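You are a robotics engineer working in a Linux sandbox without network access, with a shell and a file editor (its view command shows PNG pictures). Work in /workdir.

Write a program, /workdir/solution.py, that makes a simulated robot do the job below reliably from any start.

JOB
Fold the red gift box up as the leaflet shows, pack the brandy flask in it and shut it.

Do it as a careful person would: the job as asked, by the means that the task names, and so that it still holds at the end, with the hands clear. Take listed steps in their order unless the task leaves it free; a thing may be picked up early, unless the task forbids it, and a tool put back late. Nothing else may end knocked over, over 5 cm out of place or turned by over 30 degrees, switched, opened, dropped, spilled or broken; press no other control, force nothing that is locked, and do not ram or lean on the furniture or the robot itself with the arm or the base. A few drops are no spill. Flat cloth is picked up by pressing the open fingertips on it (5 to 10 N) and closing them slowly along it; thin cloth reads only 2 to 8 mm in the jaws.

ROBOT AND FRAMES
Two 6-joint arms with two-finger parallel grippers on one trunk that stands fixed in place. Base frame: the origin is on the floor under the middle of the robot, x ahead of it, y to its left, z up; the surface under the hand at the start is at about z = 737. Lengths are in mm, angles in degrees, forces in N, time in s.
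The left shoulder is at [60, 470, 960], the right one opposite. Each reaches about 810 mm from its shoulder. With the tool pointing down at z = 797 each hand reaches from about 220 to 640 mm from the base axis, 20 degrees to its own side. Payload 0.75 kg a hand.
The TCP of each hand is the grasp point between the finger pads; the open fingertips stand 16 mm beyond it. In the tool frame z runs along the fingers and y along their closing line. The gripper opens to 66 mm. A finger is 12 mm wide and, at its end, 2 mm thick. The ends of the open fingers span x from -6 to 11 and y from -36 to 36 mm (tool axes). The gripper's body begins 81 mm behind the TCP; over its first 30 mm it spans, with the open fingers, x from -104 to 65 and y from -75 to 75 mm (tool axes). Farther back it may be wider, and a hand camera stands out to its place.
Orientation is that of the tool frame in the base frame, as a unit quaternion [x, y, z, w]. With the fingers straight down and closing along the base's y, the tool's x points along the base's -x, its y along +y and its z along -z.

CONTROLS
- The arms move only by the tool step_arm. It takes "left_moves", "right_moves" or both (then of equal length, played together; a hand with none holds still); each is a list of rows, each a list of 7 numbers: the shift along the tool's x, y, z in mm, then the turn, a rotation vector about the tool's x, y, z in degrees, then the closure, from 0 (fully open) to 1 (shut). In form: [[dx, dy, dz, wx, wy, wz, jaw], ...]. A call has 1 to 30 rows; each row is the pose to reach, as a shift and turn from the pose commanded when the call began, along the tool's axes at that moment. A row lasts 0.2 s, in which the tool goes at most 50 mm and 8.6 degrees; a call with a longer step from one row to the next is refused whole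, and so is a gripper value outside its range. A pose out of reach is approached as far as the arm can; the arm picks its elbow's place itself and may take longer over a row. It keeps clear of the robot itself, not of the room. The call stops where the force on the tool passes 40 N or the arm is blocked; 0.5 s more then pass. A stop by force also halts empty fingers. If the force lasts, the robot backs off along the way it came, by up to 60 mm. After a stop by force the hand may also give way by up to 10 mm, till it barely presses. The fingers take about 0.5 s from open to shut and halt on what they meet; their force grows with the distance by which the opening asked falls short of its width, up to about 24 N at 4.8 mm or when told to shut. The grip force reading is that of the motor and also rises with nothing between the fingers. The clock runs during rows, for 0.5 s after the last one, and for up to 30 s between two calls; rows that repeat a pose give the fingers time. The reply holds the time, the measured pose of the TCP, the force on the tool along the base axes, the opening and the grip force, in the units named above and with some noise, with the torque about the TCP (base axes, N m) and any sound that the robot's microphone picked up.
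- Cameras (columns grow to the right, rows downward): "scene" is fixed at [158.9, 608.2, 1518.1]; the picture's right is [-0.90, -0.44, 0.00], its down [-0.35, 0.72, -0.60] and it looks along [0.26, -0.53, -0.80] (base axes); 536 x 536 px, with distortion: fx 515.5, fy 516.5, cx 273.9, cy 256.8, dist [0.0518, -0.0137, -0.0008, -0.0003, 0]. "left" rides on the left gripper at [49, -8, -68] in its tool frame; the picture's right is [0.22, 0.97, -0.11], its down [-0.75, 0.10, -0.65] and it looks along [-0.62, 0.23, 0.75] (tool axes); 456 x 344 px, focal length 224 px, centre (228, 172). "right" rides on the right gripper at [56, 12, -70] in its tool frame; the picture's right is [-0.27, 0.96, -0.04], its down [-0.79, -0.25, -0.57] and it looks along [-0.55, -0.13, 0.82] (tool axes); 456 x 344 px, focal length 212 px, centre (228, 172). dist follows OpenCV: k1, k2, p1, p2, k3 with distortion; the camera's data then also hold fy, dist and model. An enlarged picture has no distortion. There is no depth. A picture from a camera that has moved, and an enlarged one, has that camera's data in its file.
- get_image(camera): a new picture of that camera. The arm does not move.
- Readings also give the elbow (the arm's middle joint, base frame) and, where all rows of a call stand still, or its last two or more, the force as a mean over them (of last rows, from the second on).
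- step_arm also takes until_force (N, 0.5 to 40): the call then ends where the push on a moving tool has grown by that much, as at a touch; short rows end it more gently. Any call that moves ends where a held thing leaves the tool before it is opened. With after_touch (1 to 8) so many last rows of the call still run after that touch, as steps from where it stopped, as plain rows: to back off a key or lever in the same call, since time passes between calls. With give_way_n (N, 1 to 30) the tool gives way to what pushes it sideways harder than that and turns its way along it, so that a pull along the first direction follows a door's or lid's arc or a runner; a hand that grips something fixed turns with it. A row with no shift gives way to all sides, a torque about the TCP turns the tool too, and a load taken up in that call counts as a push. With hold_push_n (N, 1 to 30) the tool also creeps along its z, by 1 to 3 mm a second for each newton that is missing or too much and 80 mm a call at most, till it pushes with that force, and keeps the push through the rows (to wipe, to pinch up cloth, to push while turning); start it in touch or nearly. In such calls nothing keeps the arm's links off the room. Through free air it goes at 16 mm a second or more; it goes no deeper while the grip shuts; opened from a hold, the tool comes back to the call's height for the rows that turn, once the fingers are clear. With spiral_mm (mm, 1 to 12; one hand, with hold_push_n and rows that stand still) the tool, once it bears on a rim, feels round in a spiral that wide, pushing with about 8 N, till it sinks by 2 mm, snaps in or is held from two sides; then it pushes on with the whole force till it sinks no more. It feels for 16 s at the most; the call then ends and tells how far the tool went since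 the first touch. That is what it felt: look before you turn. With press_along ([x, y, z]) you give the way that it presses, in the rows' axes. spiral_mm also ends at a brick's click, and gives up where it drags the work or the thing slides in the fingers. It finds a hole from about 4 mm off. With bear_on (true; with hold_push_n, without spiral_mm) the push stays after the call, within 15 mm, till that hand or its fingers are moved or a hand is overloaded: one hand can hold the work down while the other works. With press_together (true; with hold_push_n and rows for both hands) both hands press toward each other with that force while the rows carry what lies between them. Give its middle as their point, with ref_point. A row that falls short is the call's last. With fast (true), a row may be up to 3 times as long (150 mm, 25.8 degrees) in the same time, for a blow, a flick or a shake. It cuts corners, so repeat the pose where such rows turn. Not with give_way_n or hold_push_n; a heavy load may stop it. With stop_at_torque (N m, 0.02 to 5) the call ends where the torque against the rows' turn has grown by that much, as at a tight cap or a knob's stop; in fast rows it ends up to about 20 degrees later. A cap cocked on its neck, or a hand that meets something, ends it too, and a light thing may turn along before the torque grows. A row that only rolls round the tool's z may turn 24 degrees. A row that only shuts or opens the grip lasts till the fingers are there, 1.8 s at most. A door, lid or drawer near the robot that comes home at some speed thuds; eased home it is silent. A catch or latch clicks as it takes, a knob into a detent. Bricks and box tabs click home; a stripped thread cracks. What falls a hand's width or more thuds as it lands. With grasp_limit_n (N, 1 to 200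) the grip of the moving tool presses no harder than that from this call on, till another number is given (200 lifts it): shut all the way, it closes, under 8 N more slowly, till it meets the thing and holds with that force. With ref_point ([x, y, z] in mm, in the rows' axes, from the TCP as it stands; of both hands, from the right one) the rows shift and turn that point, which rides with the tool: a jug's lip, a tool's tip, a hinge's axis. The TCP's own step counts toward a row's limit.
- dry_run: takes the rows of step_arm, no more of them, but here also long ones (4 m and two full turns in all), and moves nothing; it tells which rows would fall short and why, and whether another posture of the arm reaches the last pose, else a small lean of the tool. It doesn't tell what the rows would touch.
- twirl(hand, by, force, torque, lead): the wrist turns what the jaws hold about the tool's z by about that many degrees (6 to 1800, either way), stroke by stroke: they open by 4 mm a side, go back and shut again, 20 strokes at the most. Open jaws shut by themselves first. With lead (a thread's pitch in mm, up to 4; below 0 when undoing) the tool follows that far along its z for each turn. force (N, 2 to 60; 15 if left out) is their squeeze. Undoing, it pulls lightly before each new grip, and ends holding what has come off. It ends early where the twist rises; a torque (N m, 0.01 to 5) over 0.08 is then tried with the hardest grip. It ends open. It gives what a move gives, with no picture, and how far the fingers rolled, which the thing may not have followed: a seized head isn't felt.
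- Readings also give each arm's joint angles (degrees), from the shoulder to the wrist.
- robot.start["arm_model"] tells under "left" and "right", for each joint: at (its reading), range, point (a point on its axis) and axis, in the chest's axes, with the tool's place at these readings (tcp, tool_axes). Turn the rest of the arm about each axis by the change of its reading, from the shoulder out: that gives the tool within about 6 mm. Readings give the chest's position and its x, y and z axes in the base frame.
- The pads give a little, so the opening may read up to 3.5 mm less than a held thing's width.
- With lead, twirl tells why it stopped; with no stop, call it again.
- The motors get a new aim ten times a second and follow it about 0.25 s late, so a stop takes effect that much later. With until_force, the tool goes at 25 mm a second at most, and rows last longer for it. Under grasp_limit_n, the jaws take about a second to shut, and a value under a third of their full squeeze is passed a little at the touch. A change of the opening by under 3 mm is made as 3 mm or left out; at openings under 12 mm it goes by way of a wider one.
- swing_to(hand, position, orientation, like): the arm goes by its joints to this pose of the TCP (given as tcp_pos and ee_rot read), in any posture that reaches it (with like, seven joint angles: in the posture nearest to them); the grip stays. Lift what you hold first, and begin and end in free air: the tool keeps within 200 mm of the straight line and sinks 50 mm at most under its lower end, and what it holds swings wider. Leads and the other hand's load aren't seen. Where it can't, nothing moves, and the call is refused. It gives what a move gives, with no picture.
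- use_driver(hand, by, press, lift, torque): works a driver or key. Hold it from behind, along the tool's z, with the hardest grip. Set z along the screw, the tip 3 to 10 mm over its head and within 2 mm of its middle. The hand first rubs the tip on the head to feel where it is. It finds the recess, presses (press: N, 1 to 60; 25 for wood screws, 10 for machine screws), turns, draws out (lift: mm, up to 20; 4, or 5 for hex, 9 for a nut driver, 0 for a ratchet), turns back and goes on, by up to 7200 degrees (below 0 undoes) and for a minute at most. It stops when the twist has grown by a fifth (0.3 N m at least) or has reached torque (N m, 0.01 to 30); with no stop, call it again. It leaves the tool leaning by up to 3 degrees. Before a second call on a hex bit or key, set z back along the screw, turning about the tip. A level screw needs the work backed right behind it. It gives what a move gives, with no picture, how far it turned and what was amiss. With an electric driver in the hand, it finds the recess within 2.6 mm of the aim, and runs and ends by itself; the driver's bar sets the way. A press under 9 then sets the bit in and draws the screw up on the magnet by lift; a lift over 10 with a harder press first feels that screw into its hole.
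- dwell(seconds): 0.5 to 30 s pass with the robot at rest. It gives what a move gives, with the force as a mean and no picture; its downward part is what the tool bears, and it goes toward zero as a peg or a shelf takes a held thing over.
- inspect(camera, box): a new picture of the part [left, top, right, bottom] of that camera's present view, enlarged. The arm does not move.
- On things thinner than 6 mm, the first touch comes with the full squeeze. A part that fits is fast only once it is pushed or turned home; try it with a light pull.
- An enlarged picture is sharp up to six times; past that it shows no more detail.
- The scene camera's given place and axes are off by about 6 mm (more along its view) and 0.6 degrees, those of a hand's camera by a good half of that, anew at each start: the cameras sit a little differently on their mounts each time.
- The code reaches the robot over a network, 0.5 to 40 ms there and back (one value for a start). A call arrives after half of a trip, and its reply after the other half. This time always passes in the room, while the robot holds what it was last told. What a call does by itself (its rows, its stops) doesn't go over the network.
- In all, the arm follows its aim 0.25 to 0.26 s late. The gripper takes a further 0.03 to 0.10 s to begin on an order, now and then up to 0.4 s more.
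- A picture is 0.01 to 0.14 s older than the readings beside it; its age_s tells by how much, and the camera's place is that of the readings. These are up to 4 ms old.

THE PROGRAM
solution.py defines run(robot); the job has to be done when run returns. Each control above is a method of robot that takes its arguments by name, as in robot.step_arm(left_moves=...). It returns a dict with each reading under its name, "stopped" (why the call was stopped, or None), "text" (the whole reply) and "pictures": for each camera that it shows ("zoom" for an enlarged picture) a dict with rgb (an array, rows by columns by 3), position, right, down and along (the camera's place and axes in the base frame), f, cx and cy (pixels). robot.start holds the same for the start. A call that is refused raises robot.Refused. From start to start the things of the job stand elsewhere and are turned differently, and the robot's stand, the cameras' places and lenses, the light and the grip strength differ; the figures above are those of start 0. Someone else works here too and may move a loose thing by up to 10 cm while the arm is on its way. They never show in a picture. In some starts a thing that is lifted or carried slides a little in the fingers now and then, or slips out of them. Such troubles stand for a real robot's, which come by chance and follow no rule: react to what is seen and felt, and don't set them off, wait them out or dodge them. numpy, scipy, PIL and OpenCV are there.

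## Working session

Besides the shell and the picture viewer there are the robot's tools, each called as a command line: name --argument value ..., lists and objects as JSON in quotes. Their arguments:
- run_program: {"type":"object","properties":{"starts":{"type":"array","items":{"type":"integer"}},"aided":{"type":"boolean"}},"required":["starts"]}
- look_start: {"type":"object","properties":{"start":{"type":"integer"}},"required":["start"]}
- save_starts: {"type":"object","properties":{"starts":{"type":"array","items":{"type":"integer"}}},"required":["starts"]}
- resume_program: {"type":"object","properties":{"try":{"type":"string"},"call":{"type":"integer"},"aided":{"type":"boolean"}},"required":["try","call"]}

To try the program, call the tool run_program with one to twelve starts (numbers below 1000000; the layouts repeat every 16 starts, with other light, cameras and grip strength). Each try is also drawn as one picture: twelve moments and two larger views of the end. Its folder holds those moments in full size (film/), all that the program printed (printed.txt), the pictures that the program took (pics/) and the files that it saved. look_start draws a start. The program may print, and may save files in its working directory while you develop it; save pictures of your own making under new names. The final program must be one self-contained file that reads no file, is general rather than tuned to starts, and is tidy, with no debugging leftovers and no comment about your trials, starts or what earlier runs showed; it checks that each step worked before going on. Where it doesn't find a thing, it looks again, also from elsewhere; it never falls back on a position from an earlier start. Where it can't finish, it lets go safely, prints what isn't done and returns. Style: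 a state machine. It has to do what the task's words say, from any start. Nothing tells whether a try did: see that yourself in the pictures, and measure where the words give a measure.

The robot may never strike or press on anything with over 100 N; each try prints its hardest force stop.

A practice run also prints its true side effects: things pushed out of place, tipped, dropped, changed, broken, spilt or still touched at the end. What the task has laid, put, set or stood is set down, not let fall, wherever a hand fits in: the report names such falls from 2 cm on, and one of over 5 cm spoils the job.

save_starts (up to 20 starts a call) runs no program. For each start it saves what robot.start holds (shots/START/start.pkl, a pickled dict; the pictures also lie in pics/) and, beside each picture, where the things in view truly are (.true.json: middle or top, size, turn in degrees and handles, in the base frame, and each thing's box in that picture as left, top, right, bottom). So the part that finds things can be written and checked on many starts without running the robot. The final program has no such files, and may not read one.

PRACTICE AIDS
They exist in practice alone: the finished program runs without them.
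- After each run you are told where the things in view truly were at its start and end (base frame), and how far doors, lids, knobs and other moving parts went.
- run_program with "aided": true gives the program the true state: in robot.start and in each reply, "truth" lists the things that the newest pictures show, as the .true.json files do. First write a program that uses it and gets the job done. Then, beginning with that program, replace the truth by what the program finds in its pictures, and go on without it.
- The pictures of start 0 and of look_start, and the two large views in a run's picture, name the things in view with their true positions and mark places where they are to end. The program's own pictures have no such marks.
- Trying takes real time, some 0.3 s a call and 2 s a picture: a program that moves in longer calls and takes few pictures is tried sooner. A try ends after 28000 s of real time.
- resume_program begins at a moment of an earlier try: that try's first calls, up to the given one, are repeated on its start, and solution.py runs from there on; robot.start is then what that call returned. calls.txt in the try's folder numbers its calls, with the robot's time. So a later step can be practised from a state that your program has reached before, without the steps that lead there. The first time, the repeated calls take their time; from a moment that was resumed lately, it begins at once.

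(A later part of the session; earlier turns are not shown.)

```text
truly, parts that move: red gift box left wall top turns from 90 (shut) to 0 (open) degrees: -0 at the start, -0 to 132.6 on the way, 94.8 at the end; red gift box left outer wall turns from 90 (shut) to 0 (open) degrees: -0 at the start, -6.2 to 90.5 on the way, 89.5 at the end; red gift box left inner wall turns from 90 (shut) to 0 (open) degrees: 0 at the start, 0 to 108.7 on the way, 84.7 at the end; red gift box left front ear turns from 90 (shut) to 0 (open) degrees: -0 at the start, -0 to 149.1 on the way, 89.4 at the end; red gift box right inner wall turns from 90 (shut) to 0 (open) degrees: 0 at the start, -0.1 to 123.1 on the way, 85.3 at the end; red gift box left back ear turns from 90 (shut) to 0 (open) degrees: 0 at the start, -3.7 to 150.4 on the way, 89.4 at the end; red gift box right wall top turns from 90 (shut) to 0 (open) degrees: -0 at the start, -2.5 to 132.8 on the way, 94 at the end; red gift box right back ear turns from 90 (shut) to 0 (open) degrees: 0 at the start, -3.7 to 149.8 on the way, 89.4 at the end
The flask is packed and the box is shut.

start 238: the program ran to its end; ended at 1272 s after 576 calls; force stops 0; side effects: none; picture: runs/087_start238/film.png
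truly, at the start (base frame, mm): red gift box middle [366.0, 102.0, 748.0], turned -89.0 degrees; brandy flask middle [475.0, -140.0, 759.0], turned 167.0 degrees; red gift box inside top [370.0, 102.0, 749.0], turned -89.0 degrees; red gift box right inner wall middle [370.0, -78.0, 748.0], turned to 0.0 degrees (shut 90.0, open 0.0); red gift box right wall top middle [369.0, -49.0, 748.0], turned to -0.0 degrees (shut 90.0, open 0.0); red gift box right outer wall middle [368.0, -19.0, 748.0], turned to -0.0 degrees (shut 90.0, open 0.0); red gift box right front ear middle [290.0, -13.0, 748.0], turned to -0.0 degrees (shut 90.0, open 0.0); red gift box left outer wall middle [363.0, 223.0, 748.0], turned to -0.0 degrees (shut 90.0, open 0.0); red gift box left wall top middle [363.0, 253.0, 748.0], turned to -0.0 degrees (shut 90.0, open 0.0); red gift box right back ear middle [447.0, -10.0, 748.0], turned to 0.0 degrees (shut 90.0, open 0.0); red gift box left inner wall middle [362.0, 283.0, 748.0], turned to -0.0 degrees (shut 90.0, open 0.0); red gift box left front ear middle [285.0, 214.0, 748.0], turned to -0.0 degrees (shut 90.0, open 0.0); red gift box left back ear middle [442.0, 218.0, 748.0], turned to 0.0 degrees (shut 90.0, open 0.0); red gift box front wall middle [286.0, 101.0, 748.0], turned to 0.0 degrees (shut 90.0, open 0.0); red gift box back wall middle [446.0, 104.0, 748.0], turned to -0.0 degrees (shut 90.0, open 0.0); red gift box left lid wing middle [523.0, 208.0, 748.0], turned to 0.0 degrees (shut 90.0, open 0.0)
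truly, at the end (base frame, mm): red gift box middle [341.0, 12.0, 748.0], turned -77.0 degrees; brandy flask middle [343.0, 12.0, 762.0], turned 102.0 degrees; red gift box inside top [345.0, 13.0, 749.0], turned -77.0 degrees; red gift box right wall top middle [362.0, -77.0, 801.0], turned to 93.9 degrees (shut 90.0, open 0.0); red gift box right front ear middle [332.0, -83.0, 773.0], turned to 89.4 degrees (shut 90.0, open 0.0); red gift box right outer wall middle [363.0, -80.0, 775.0], turned to 89.5 degrees (shut 90.0, open 0.0); red gift box right lid wing middle [360.0, -69.0, 779.0], turned to 88.8 degrees (shut 90.0, open 0.0); red gift box right inner wall middle [361.0, -73.0, 775.0], turned to 85.3 degrees (shut 90.0, open 0.0); red gift box right back ear middle [391.0, -70.0, 772.0], turned to 89.5 degrees (shut 90.0, open 0.0)
truly, parts that move: red gift box right inner wall turns from 90 (shut) to 0 (open) degrees: 0 at the start, -0.7 to 120.7 on the way, 85.3 at the end; red gift box right wall top turns from 90 (shut) to 0 (open) degrees: -0 at the start, -2.3 to 128.1 on the way, 93.9 at the end; red gift box right outer wall turns from 90 (shut) to 0 (open) degrees: -0 at the start, -4 to 90.5 on the way, 89.5 at the end; red gift box right front ear turns from 90 (shut) to 0 (open) degrees: -0 at the start, -0 to 153.1 on the way, 89.4 at the end; red gift box left outer wall turns from 90 (shut) to 0 (open) degrees: -0 at the start, -7.5 to 90.4 on the way, 89.5 at the end; red gift box left wall top turns from 90 (shut) to 0 (open) degrees: -0 at the start, -0 to 133.8 on the way, 94.3 at the end; red gift box right back ear turns from 90 (shut) to 0 (open) degrees: 0 at the start, -3.9 to 152.1 on the way, 89.5 at the end; red gift box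 left inner wall turns from 90 (shut) to 0 (open) degrees: -0 at the start, -0 to 110 on the way, 85 at the end
The flask is packed and the box is shut.

start 239: the program ran to its end; ended at 1209 s after 560 calls; force stops 0; side effects: none; picture: runs/087_start239/film.png
truly, at the start (base frame, mm): red gift box middle [325.0, 116.0, 741.0], turned -86.0 degrees; brandy flask middle [440.0, -109.0, 752.0], turned -63.0 degrees; red gift box inside top [329.0, 116.0, 742.0], turned -86.0 degrees; red gift box right inner wall middle [338.0, -52.0, 741.0], turned to 0.0 degrees (shut 90.0, open 0.0); red gift box left back ear middle [387.0, 233.0, 741.0], turned to 0.0 degrees (shut 90.0, open 0.0); red gift box right wall top middle [336.0, -27.0, 741.0], turned to 0.0 degrees (shut 90.0, open 0.0); red gift box left lid wing middle [460.0, 225.0, 741.0], turned to 0.0 degrees (shut 90.0, open 0.0); red gift box right outer wall middle [334.0, -2.0, 741.0], turned to -0.0 degrees (shut 90.0, open 0.0); red gift box left outer wall middle [317.0, 233.0, 741.0], turned to -0.0 degrees (shut 90.0, open 0.0); red gift box left wall top middle [315.0, 259.0, 741.0], turned to 0.0 degrees (shut 90.0, open 0.0); red gift box left inner wall middle [313.0, 283.0, 741.0], turned to 0.0 degrees (shut 90.0, open 0.0); red gift box right back ear middle [404.0, 8.0, 741.0], turned to 0.0 degrees (shut 90.0, open 0.0); red gift box right front ear middle [263.0, -2.0, 741.0], turned to -0.0 degrees (shut 90.0, open 0.0); red gift box back wall middle [397.0, 121.0, 741.0], turned to -0.0 degrees (shut 90.0, open 0.0); red gift box lid middle [466.0, 126.0, 741.0], turned to -0.0 degrees (shut 90.0, open 0.0); red gift box left front ear middle [247.0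, 223.0, 741.0], turned to -0.0 degrees (shut 90.0, open 0.0)
truly, at the end (base frame, mm): red gift box middle [347.0, 40.0, 741.0], turned -78.0 degrees; brandy flask middle [347.0, 33.0, 755.0], turned -76.0 degrees; red gift box inside top [351.0, 41.0, 742.0], turned -78.0 degrees; red gift box right wall top middle [367.0, -50.0, 785.0], turned to 94.6 degrees (shut 90.0, open 0.0)
truly, parts that move: red gift box right inner wall turns from 90 (shut) to 0 (open) degrees: 0 at the start, 0 to 120 on the way, 84.7 at the end; red gift box left back ear turns from 90 (shut) to 0 (open) degrees: 0 at the start, -4.3 to 152.1 on the way, 89.4 at the end; red gift box right wall top turns from 90 (shut) to 0 (open) degrees: 0 at the start, -3.4 to 135 on the way, 94.6 at the end; red gift box left lid wing turns from 90 (shut) to 0 (open) degrees: 0 at the start, -1.4 to 112.5 on the way, 88.4 at the end; red gift box right outer wall turns from 90 (shut) to 0 (open) degrees: -0 at the start, -1.3 to 90.5 on the way, 89.4 at the end; red gift box left outer wall turns from 90 (shut) to 0 (open) degrees: -0 at the start, -8.7 to 90.5 on the way, 89.4 at the end; red gift box left wall top turns from 90 (shut) to 0 (open) degrees: 0 at the start, -2.1 to 138.1 on the way, 94.8 at the end; red gift box left inner wall turns from 90 (shut) to 0 (open) degrees: 0 at the start, -0.4 to 109.3 on the way, 84.3 at the end
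The flask is packed and the box is shut.
```

View /workdir/runs/087_start229/film.png

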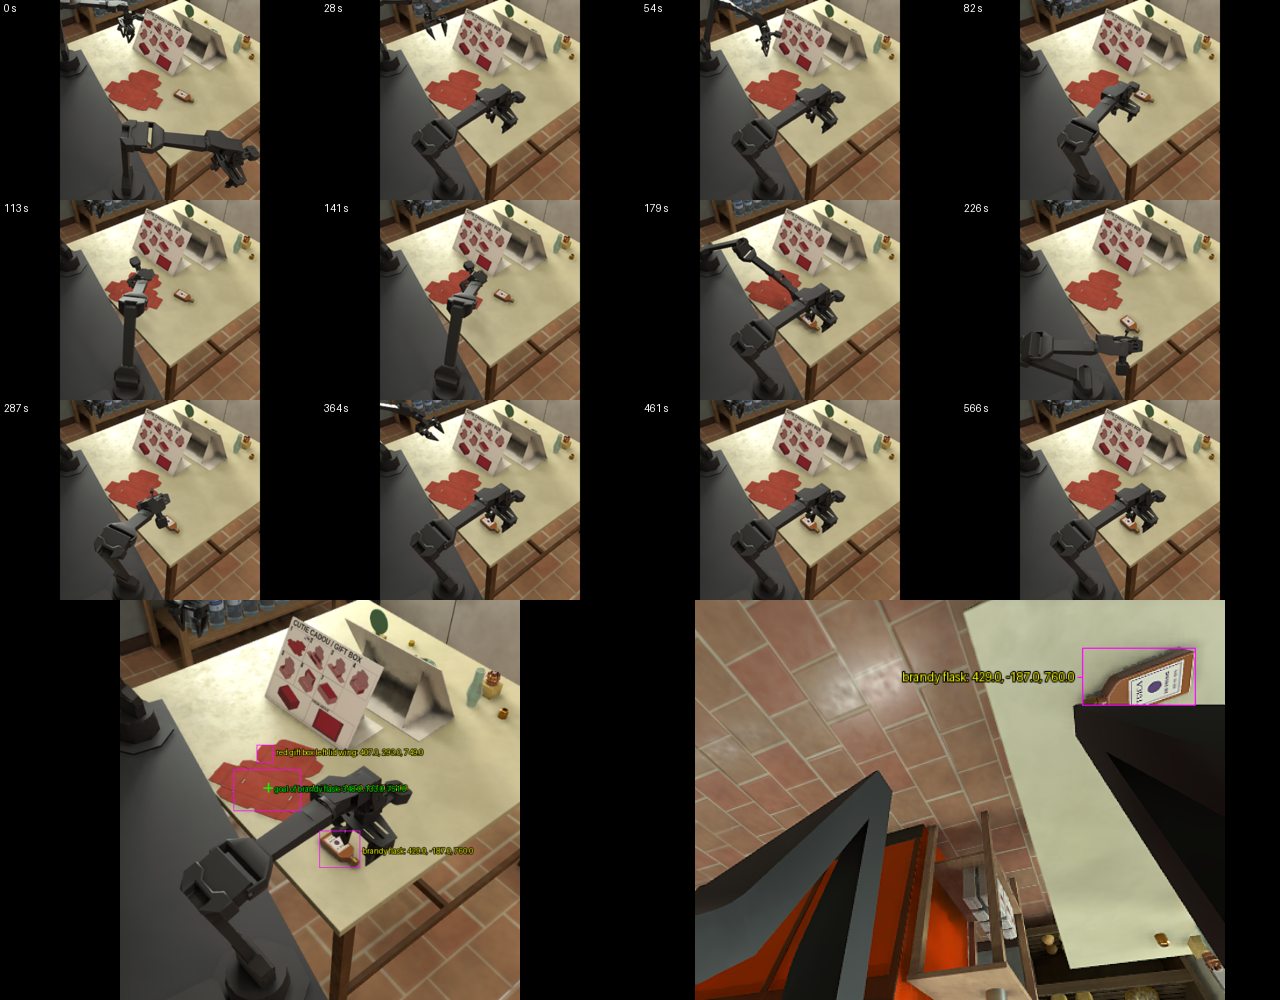

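```bash
cd /workdir && cp solution.py old/solution_087.py && cat dev.py && cat lg.sh st.sh && ls runs/087_start229 runs/087_start229/pics | head -40
```

```text
# ---- development hooks
import pickle, base64, traceback, sys, copy, zlib, io
np.set_printoptions(precision=0,suppress=True,linewidth=200)
LOG=open('log.txt','w'); FULL=open('full.txt','w')
def log(*a): print(*a,file=LOG,flush=True); print(*a,file=FULL,flush=True)
TRUTH={'front wall':'front','back wall':'back','lid':'lid','tuck flap':'tuck'}
for _h in HANDS: TRUTH.update({f'{_h} {a}':f'{_h} {b}' for a,b in (('front ear','front ear'),('back ear','back ear'),('lid wing','wing'),('outer wall','outer'),('wall top','top'),('inner wall','inner'))})
ab=lambda n:''.join(w[0] for w in n.split()) if ' ' in n else n
class _U(pickle.Unpickler):
    def persistent_load(s,n): return globals()[n]
class _P(pickle.Pickler):
    def persistent_id(s,o): return o.__name__ if isinstance(o,type) and o.__name__ in('Box','Arm','Eye','View','Place','Way','Grip','Rig') else None
def dumps(o): f=io.BytesIO(); _P(f).dump(o); return zlib.compress(f.getvalue())
def loads(b): return _U(io.BytesIO(zlib.decompress(b))).load()
class Counting:
    def __init__(s,r,n=0): s.r=r; s.n=n; s.start=r.start; s.Refused=r.Refused; s.pics=0
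    def __getattr__(s,k):
        def f(**a):
            s.n+=1; rep=getattr(s.r,k)(**a); s.pics+=k in('get_image','inspect')
            ex=[l[:170] for l in rep['text'].split('\n') if l and not l.startswith(('left_','right_','chest','time','left joints','right joints','stops so far'))]
            if ex and k not in('get_image','inspect'): log('  TEXT',s.n,ex)
            return rep
        return f
class Dev(Job):
    shots=[]; looks=[]; gauge=None; known={}
    def hook(s):
        call=s.rig.call
        def logged(name,**a):
            r=call(name,**a); T,A=s.truth(); s.known={**s.known,**A,**{k:T[k] for k in('','brandy flask') if k in T}}
            if name in('step_arm','dwell') and a.get('seconds',9)>.5:
                f=sys._getframe(1)
                while isinstance(f.f_locals.get('self'),Rig) or f.f_code.co_name in('go','go_both','roll'): f=f.f_back
                if f.f_code.co_name not in('tour','rest','face'): print(s.rig.robot.n,f'{f.f_code.co_name}+{f.f_lineno-f.f_code.co_firstlineno}',s.status(),file=FULL,flush=True)
            return r
        s.rig.call=logged
    def truth(s):
        T={t['name'].replace('red gift box','').strip():t for t in s.rig.reading.get('truth',[])}
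        return T,{TRUTH[n]:t['now'] for n,t in T.items() if n in TRUTH}
    def true_place(s,t,yaw=90):
        o,c,d=s.gauge; return (*(o+rz(d)@(t['centre']-c))[:2],float(wrap(t['yaw']+yaw+d)))
    def status(s):
        T,A=s.truth(); b=T.get(''); old=s.__dict__.setdefault('shown',{}); new={n:a for n,a in A.items() if abs(a-old.get(n,0))>2.5}; old.update(new)
        d=f"{np.array(s.true_place(b))-[*s.box.origin[:2],s.box.yaw]} t{b['tilt']}" if b and s.gauge else ''
        return ' '.join([*(f"{ab(n)}={a:.0f}" for n,a in sorted(new.items())),' '.join(d.replace('.','').split()),
            *[h[0]+" "+",".join(f"{v:.0f}" for v in (s.rig.now(h).tip-s.rig.aim(h).tip)@s.box.side_axes(h))+f" g{s.rig.gap(h):.0f}" for h in HANDS if False],
            *[h[0]+" "+",".join(f"{v:.0f}" for v in s.box.local(h,s.rig.now(h).tip))+f" g{s.rig.gap(h):.0f} F{norm(np.array(s.rig.reading[h+'_ft_force'])):.0f}" for h in HANDS if s.box and s.box.local(h,s.rig.now(h).tip)[2]<215]])
    def survey(s):
        super().survey(); b=s.known.get('')
        if b: s.gauge=(s.box.origin.copy(),np.array(b['centre']),s.box.yaw-b['yaw']-90)
        log('box',s.box.origin,round(s.box.yaw),s.box.size,'flask',s.flask and (s.flask.origin[:2],s.flask.yaw),'leaf',s.leaflet.origin[:2],s.leaflet.yaw,'edge',5*np.argmax(s.table[:,130]>0))
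        s.first_views=[]
    def measure(s,views,ex):
        t=s.box.moved(*s.true_place(s.known[''])).folded(ex) if s.gauge and '' in s.known else None
        if t: t.angles.update({k:v for k,v in s.known.items() if k in TRUTH.values() and (k in s.truth()[1] or abs(v-t.angles.get(k,0))<25)})
        s.looks.append((s.state,s.rig.robot.pics,[(n,v.joints) for v in views for n,e in s.eyes.items() if e is v.eye],{h:(s.rig.joints(h),s.rig.gap(h)) for h in HANDS},s.box.folded(ex),(ex,list(s.loose)),copy.deepcopy(t),list(s.truth()[1])))
        open('looks.pkl','wb').write(dumps((s.eyes,s.looks)))
        b=super().measure(views,ex); g=b and agreement(views,b); n=len(s.looks)-1
        if b is None: log(f'   look{n} NO FIT')
        elif t:
            e=np.r_[b.origin[:2]-t.origin[:2],b.yaw-t.yaw]; bad=[f'{ab(k)}:{b.angles[k]:.0f}/{v:.0f}' for k,v in s.truth()[1].items() if k in s.loose and abs(v-b.angles[k])>(8 if 'inner' in k else 4)]
            (log if bad or np.abs(e).max()>3 else partial(print,file=FULL))(f'   look{n} err',g,e,*bad)
        else: print(f'   look{n}',g,b.origin[:2],round(b.yaw),*[f'{ab(k)}={v:.0f}' for k,v in b.angles.items() if abs(v-s.box.angles[k])>3 or k in ex],file=FULL,flush=True)
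        return t if USE_TRUTH else b
    def snap(s,tag):
        v=s.picture('scene',s.box.origin+[0,0,50]+BLOCK_GRID*[110,150,50]); im=cv2.resize(v.rgb[...,::-1],(320,320),interpolation=cv2.INTER_AREA); o=(255*(im/255)**.8).astype('uint8').copy()
        cv2.putText(o,tag,(4,16),0,.5,(255,0,0),2); s.shots.append(o)
        S=s.shots+[o*0]*(-len(s.shots)%5); cv2.imwrite('sheet.png',np.vstack([np.hstack(S[i:i+5]) for i in range(0,len(S),5)]))
    def mark(s):
        d={k:v for k,v in s.__dict__.items() if k!='rig'}
        open(f'mark_{s.rig.robot.n}.pkl','wb').write(dumps((s.rig.robot.n,d,s.rig.arms))); log(f'#{s.rig.robot.n}',s.state)
def run(robot):
    if RESUME: j=Dev.__new__(Dev); j.rig=Rig(Counting(robot)); j.rig.robot.n,d,j.rig.arms=loads(base64.b64decode(RESUME)); j.__dict__.update(d)
    else: j=Dev(Counting(robot)); j.state=next(iter(STATES))
    j.hook()
    try:
        for _ in range(40):
            j.mark()
            if j.state in(None,STOP) or j.visits[j.state]>=MOST_VISITS or len(TROUBLES)>=MAXT: break
            state=j.state; j.advance()
            if j.box: j.snap(state)
    except Exception: log([l.strip().split(', in ')[-1] for l in traceback.format_exc().split(chr(10)) if ", in " in l][1:],traceback.format_exc().split(chr(10))[-2]); j.snap('error')
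TROUBLES=[]
def _wrap(f):
    def g(j):
        try: return f(j)
        except Trouble as t:
            TROUBLES.append(t); log('  TROUBLE',j.rig.robot.n,[l.strip().split(', in ')[-1] for l in traceback.format_exc().split(chr(10)) if ", in " in l][1:5],str(t)[:110]); j.snap('trouble'); raise
    return g
for _k in STATES: STATES[_k]=_wrap(STATES[_k])
n=$(ls -d runs/* | tail -1 | cut -c6-8); for d in runs/${1:-$n}_start${2:-*}; do echo "== $d"; grep -v "left the tool\|N'\]$" $d/log.txt | sed 's/stops so far: [0-9]*, the hardest at//; s/(the readings are.*//; s/the force on the tool passed its limit//' | cut -c1-170 | awk '/^#/{printf "%s %s; ", $1, $NF; next} {print}'; echo; done
# bash st.sh RUN_startN FROM TO : rows of full.txt
awk -v a=$2 -v b=$3 '/^[0-9]/{n=$1} n>=a&&n<=b' runs/$1/full.txt | grep -v "^#\|look\|N.\]$" | sed 's/stopped in //; s/; the commanded.*//; s/the force on the tool passed its limit//' | cut -c1-${4:-125}
runs/087_start229:
calls.txt
film
film.png
pics
printed.txt
solution.py

runs/087_start229/pics:
000_left.json
000_left.png
000_right.json
000_right.png
000_scene.json
000_scene.png
003_zoom.json
003_zoom.png
009_left.json
009_left.png
010_zoom.json
010_zoom.png
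016_left.json
016_left.png
019_left.json
019_left.png
023_left.json
023_left.png
024_zoom.json
024_zoom.png
028_left.json
028_left.png
031_left.json
031_left.png
035_left.json
035_left.png
036_zoom.json
036_zoom.png
039_left.json
039_left.png
043_left.json
```

```bash
cd /workdir && ls runs/087_start229/pics | grep png | tr '\n' ' '; echo; sed -n '85,135p' runs/087_start229/calls.txt | cut -c1-110; cat runs/087_start229/pics/009_left.json; cat lib.py mont.py
```

```text
000_left.png 000_right.png 000_scene.png 003_zoom.png 009_left.png 010_zoom.png 016_left.png 019_left.png 023_left.png 024_zoom.png 028_left.png 031_left.png 035_left.png 036_zoom.png 039_left.png 043_left.png 047_left.png 048_zoom.png 052_left.png 057_right.png 058_zoom.png 064_right.png 071_right.png 078_right.png 079_zoom.png 083_right.png 086_right.png 090_right.png 091_zoom.png 094_right.png 098_right.png 103_left.png 124_right.png 129_left.png 132_left.png 136_left.png 139_left.png 144_right.png 147_right.png 150_right.png 153_right.png 160_zoom.png 161_zoom.png 166_left.png 169_left.png 172_left.png 175_left.png 180_right.png 183_right.png 186_right.png 190_right.png 196_zoom.png 197_zoom.png 202_left.png 205_left.png 208_left.png 211_left.png 216_right.png 219_right.png 222_right.png 225_right.png 232_zoom.png 233_zoom.png 237_left.png 241_left.png 244_left.png 247_left.png 251_right.png 255_right.png 258_right.png 261_right.png 267_zoom.png 268_zoom.png 273_left.png 276_left.png 279_left.png 282_left.png 287_right.png 290_right.png 293_right.png 296_right.png 302_zoom.png 303_zoom.png 308_left.png 311_left.png 314_left.png 317_left.png 322_right.png 325_right.png 328_right.png 331_right.png 337_zoom.png 338_zoom.png 343_left.png 346_left.png 349_left.png 352_left.png 356_right.png 360_right.png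 363_right.png 366_right.png 372_zoom.png 373_zoom.png 
85 167.9 s step_arm
86 168.8 s step_arm
87 169.5 s step_arm
88 170.2 s step_arm
89 171.9 s step_arm
90 173.4 s step_arm
91 174.3 s step_arm
92 178.7 s step_arm
93 179.4 s step_arm
94 180.7 s step_arm
95 182.0 s step_arm
96 184.1 s step_arm
97 189.4 s step_arm
98 195.5 s step_arm
99 196.5 s dwell
100 196.5 s get_image
101 200.5 s step_arm
102 204.8 s step_arm
103 205.8 s dwell
104 205.8 s get_image
105 207.6 s step_arm
106 208.6 s dwell
107 208.6 s get_image
108 211.9 s step_arm
109 212.9 s dwell
110 212.9 s get_image
111 215.3 s step_arm
112 216.3 s dwell
113 216.3 s get_image
114 219.9 s step_arm
115 225.6 s step_arm
116 226.6 s dwell
117 226.6 s get_image
118 228.3 s step_arm
119 229.3 s dwell
120 229.3 s get_image
121 232.2 s step_arm
122 233.2 s dwell
123 233.2 s get_image
124 234.5 s step_arm
125 235.5 s dwell
126 235.5 s get_image
127 240.8 s step_arm
128 241.9 s step_arm
129 242.6 s step_arm
130 246.8 s step_arm
131 247.8 s dwell
132 247.8 s inspect
133 247.8 s inspect
134 252.8 s step_arm
135 257.1 s step_arm
{"position": [277.3, 227.7, 1123.3], "right": [0.2589, -0.9639, 0.0613], "down": [-0.959, -0.2488, 0.1354], "along": [-0.1153, -0.0939, -0.9889], "f": 191.8, "cx": 228.0, "cy": 172.0, "age_s": 0.024}import json,pickle,glob,time,sys
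for f in sorted(glob.glob('/workdir/src/*.py')): exec(open(f).read())
from mont import mont
np.set_printoptions(precision=1,suppress=True,linewidth=200)
def truth(s):
    D={}
    for c in ('scene','left','right'):
        T=json.load(open(f'shots/{s}/pics/000_{c}.true.json')); T=T if isinstance(T,list) else T['things']
        for t in T: D[t['name']]=t
    return D
def load(d):
    start,rec,T=pickle.load(open(d+'/rec.pkl','rb')); eyes={c:Eye(c,start,Arm(c) if c in HANDS else None) for c in (*HANDS,'scene')}
    V=[eyes[c].view(p,q) for c,p,q,*_ in rec]
    for v in V: hide([v],{h:(eyes[h].arm,v.joints if v.eye is eyes[h] else np.array([-15.*SIDE[h],-15,105,0,90,0]),66) for h in HANDS})
    return eyes,V,T
LAY=[(340,188,739,-1,191,107,52,429,-128,159),(386,-28,744,-14,188,98,45,417,-240,-163),(344,239,746,19,177,111,54,519,-239,-21),(276,203,743,15,176,107,53,449,6,12),(289,98,745,-9,194,111,48,391,-246,98),(345,131,749,36,179,101,46,611,-40,-65),(430,172,734,22,188,100,46,504,-69,79),(256,6,746,-39,185,95,48,244,-251,-52),(257,127,740,9,187,106,52,360,-132,-105),(356,178,739,-44,178,111,52,286,-142,-27),(320,106,735,42,178,106,47,334,-264,29),(348,141,746,-4,193,93,48,360,-122,92),(405,159,737,25,179,105,53,466,-223,-19),(325,136,743,-16,183,101,52,273,-199,48),(366,102,748,1,188,106,54,475,-140,167),(325,116,741,4,190,98,45,440,-109,-63)]
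class FakeRobot: start=pickle.load(open('/workdir/shots/1/start.pkl','rb'))
def looks(d):
    import os; cw=os.getcwd(); os.chdir('/tmp'); exec(open('/workdir/dev.py').read(),globals()); os.chdir(cw)
    eyes,L=loads(open(f'runs/{d}/looks.pkl','rb').read()); F=sorted((f for f in glob.glob(f'runs/{d}/pics/*.png') if '/000_' not in f),key=lambda f:int(f.split('/')[-1].split('_')[0]))
    for state,n,cams,hands,prior,a,t,fresh in L:
        V=[]
        for (c,q),f in zip(cams,F[n-len(cams):n]):
            p=json.load(open(f[:-3]+'json')); p['rgb']=cv2.imread(f)[...,::-1]; V.append(eyes[c].view(p,q))
        yield state,V,{h:(eyes[h].arm,*hands[h]) for h in HANDS},prior,a,t,fresh
def draw(v,b=None,col=(0,255,0)):
    o=v.rgb[...,::-1].astype('uint8').copy()
    if b:
        r=b.rim(); k=b.hits(v.position,r.points,r.panels)>norm(r.points-v.position)-2
        for u in v.project(r.points[k]):
            if np.abs(u).max()<2000: cv2.circle(o,tuple(int(x) for x in u.round()),1,col,-1)
    return o
def hide(V,hands):
    class R(Rig):
        def __init__(s): s.arms={h:hands[h][0] for h in HANDS}
        def joints(s,h): return hands[h][1]
        def gap(s,h): return hands[h][2]
    for v in V:
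        for h in HANDS: v.hide(R().bulk(h)[-10 if v.eye.arm is hands[h][0] else 0:])
ab=lambda n:''.join(w[0] for w in n.split()) if ' ' in n else n
import sys,cv2,numpy as np
def mont(files,cols,w,out='dbg/m.png'):
    ims=[]
    for f in files:
        im=cv2.imread(f) if isinstance(f,str) else f
        k=w/im.shape[1]; im=cv2.resize(im,None,fx=k,fy=k,interpolation=cv2.INTER_AREA if k<1 else cv2.INTER_CUBIC)
        if isinstance(f,str): cv2.putText(im,f.split('/')[-3][-7:]+'/'+f.split('/')[-1][:5],(3,13),0,.45,(255,0,0),1)
        ims.append(im)
    h=max(i.shape[0] for i in ims); ims=[np.pad(i,((0,h-i.shape[0]),(0,w-i.shape[1]),(0,0))) for i in ims]; ims+=[ims[0]*0]*(-len(ims)%cols)
    cv2.imwrite(out,np.vstack([np.hstack(ims[i:i+cols]) for i in range(0,len(ims),cols)]))
if __name__=='__main__': mont(sys.argv[3:],int(sys.argv[1]),int(sys.argv[2]))
```

```bash
cd /workdir && P=runs/087_start229/pics; python mont.py 4 340 $P/103_left.png $P/124_right.png $P/129_left.png $P/132_left.png $P/136_left.png $P/139_left.png $P/144_right.png $P/147_right.png $P/150_right.png $P/153_right.png $P/160_zoom.png $P/161_zoom.png
```

```text
(no output)
```

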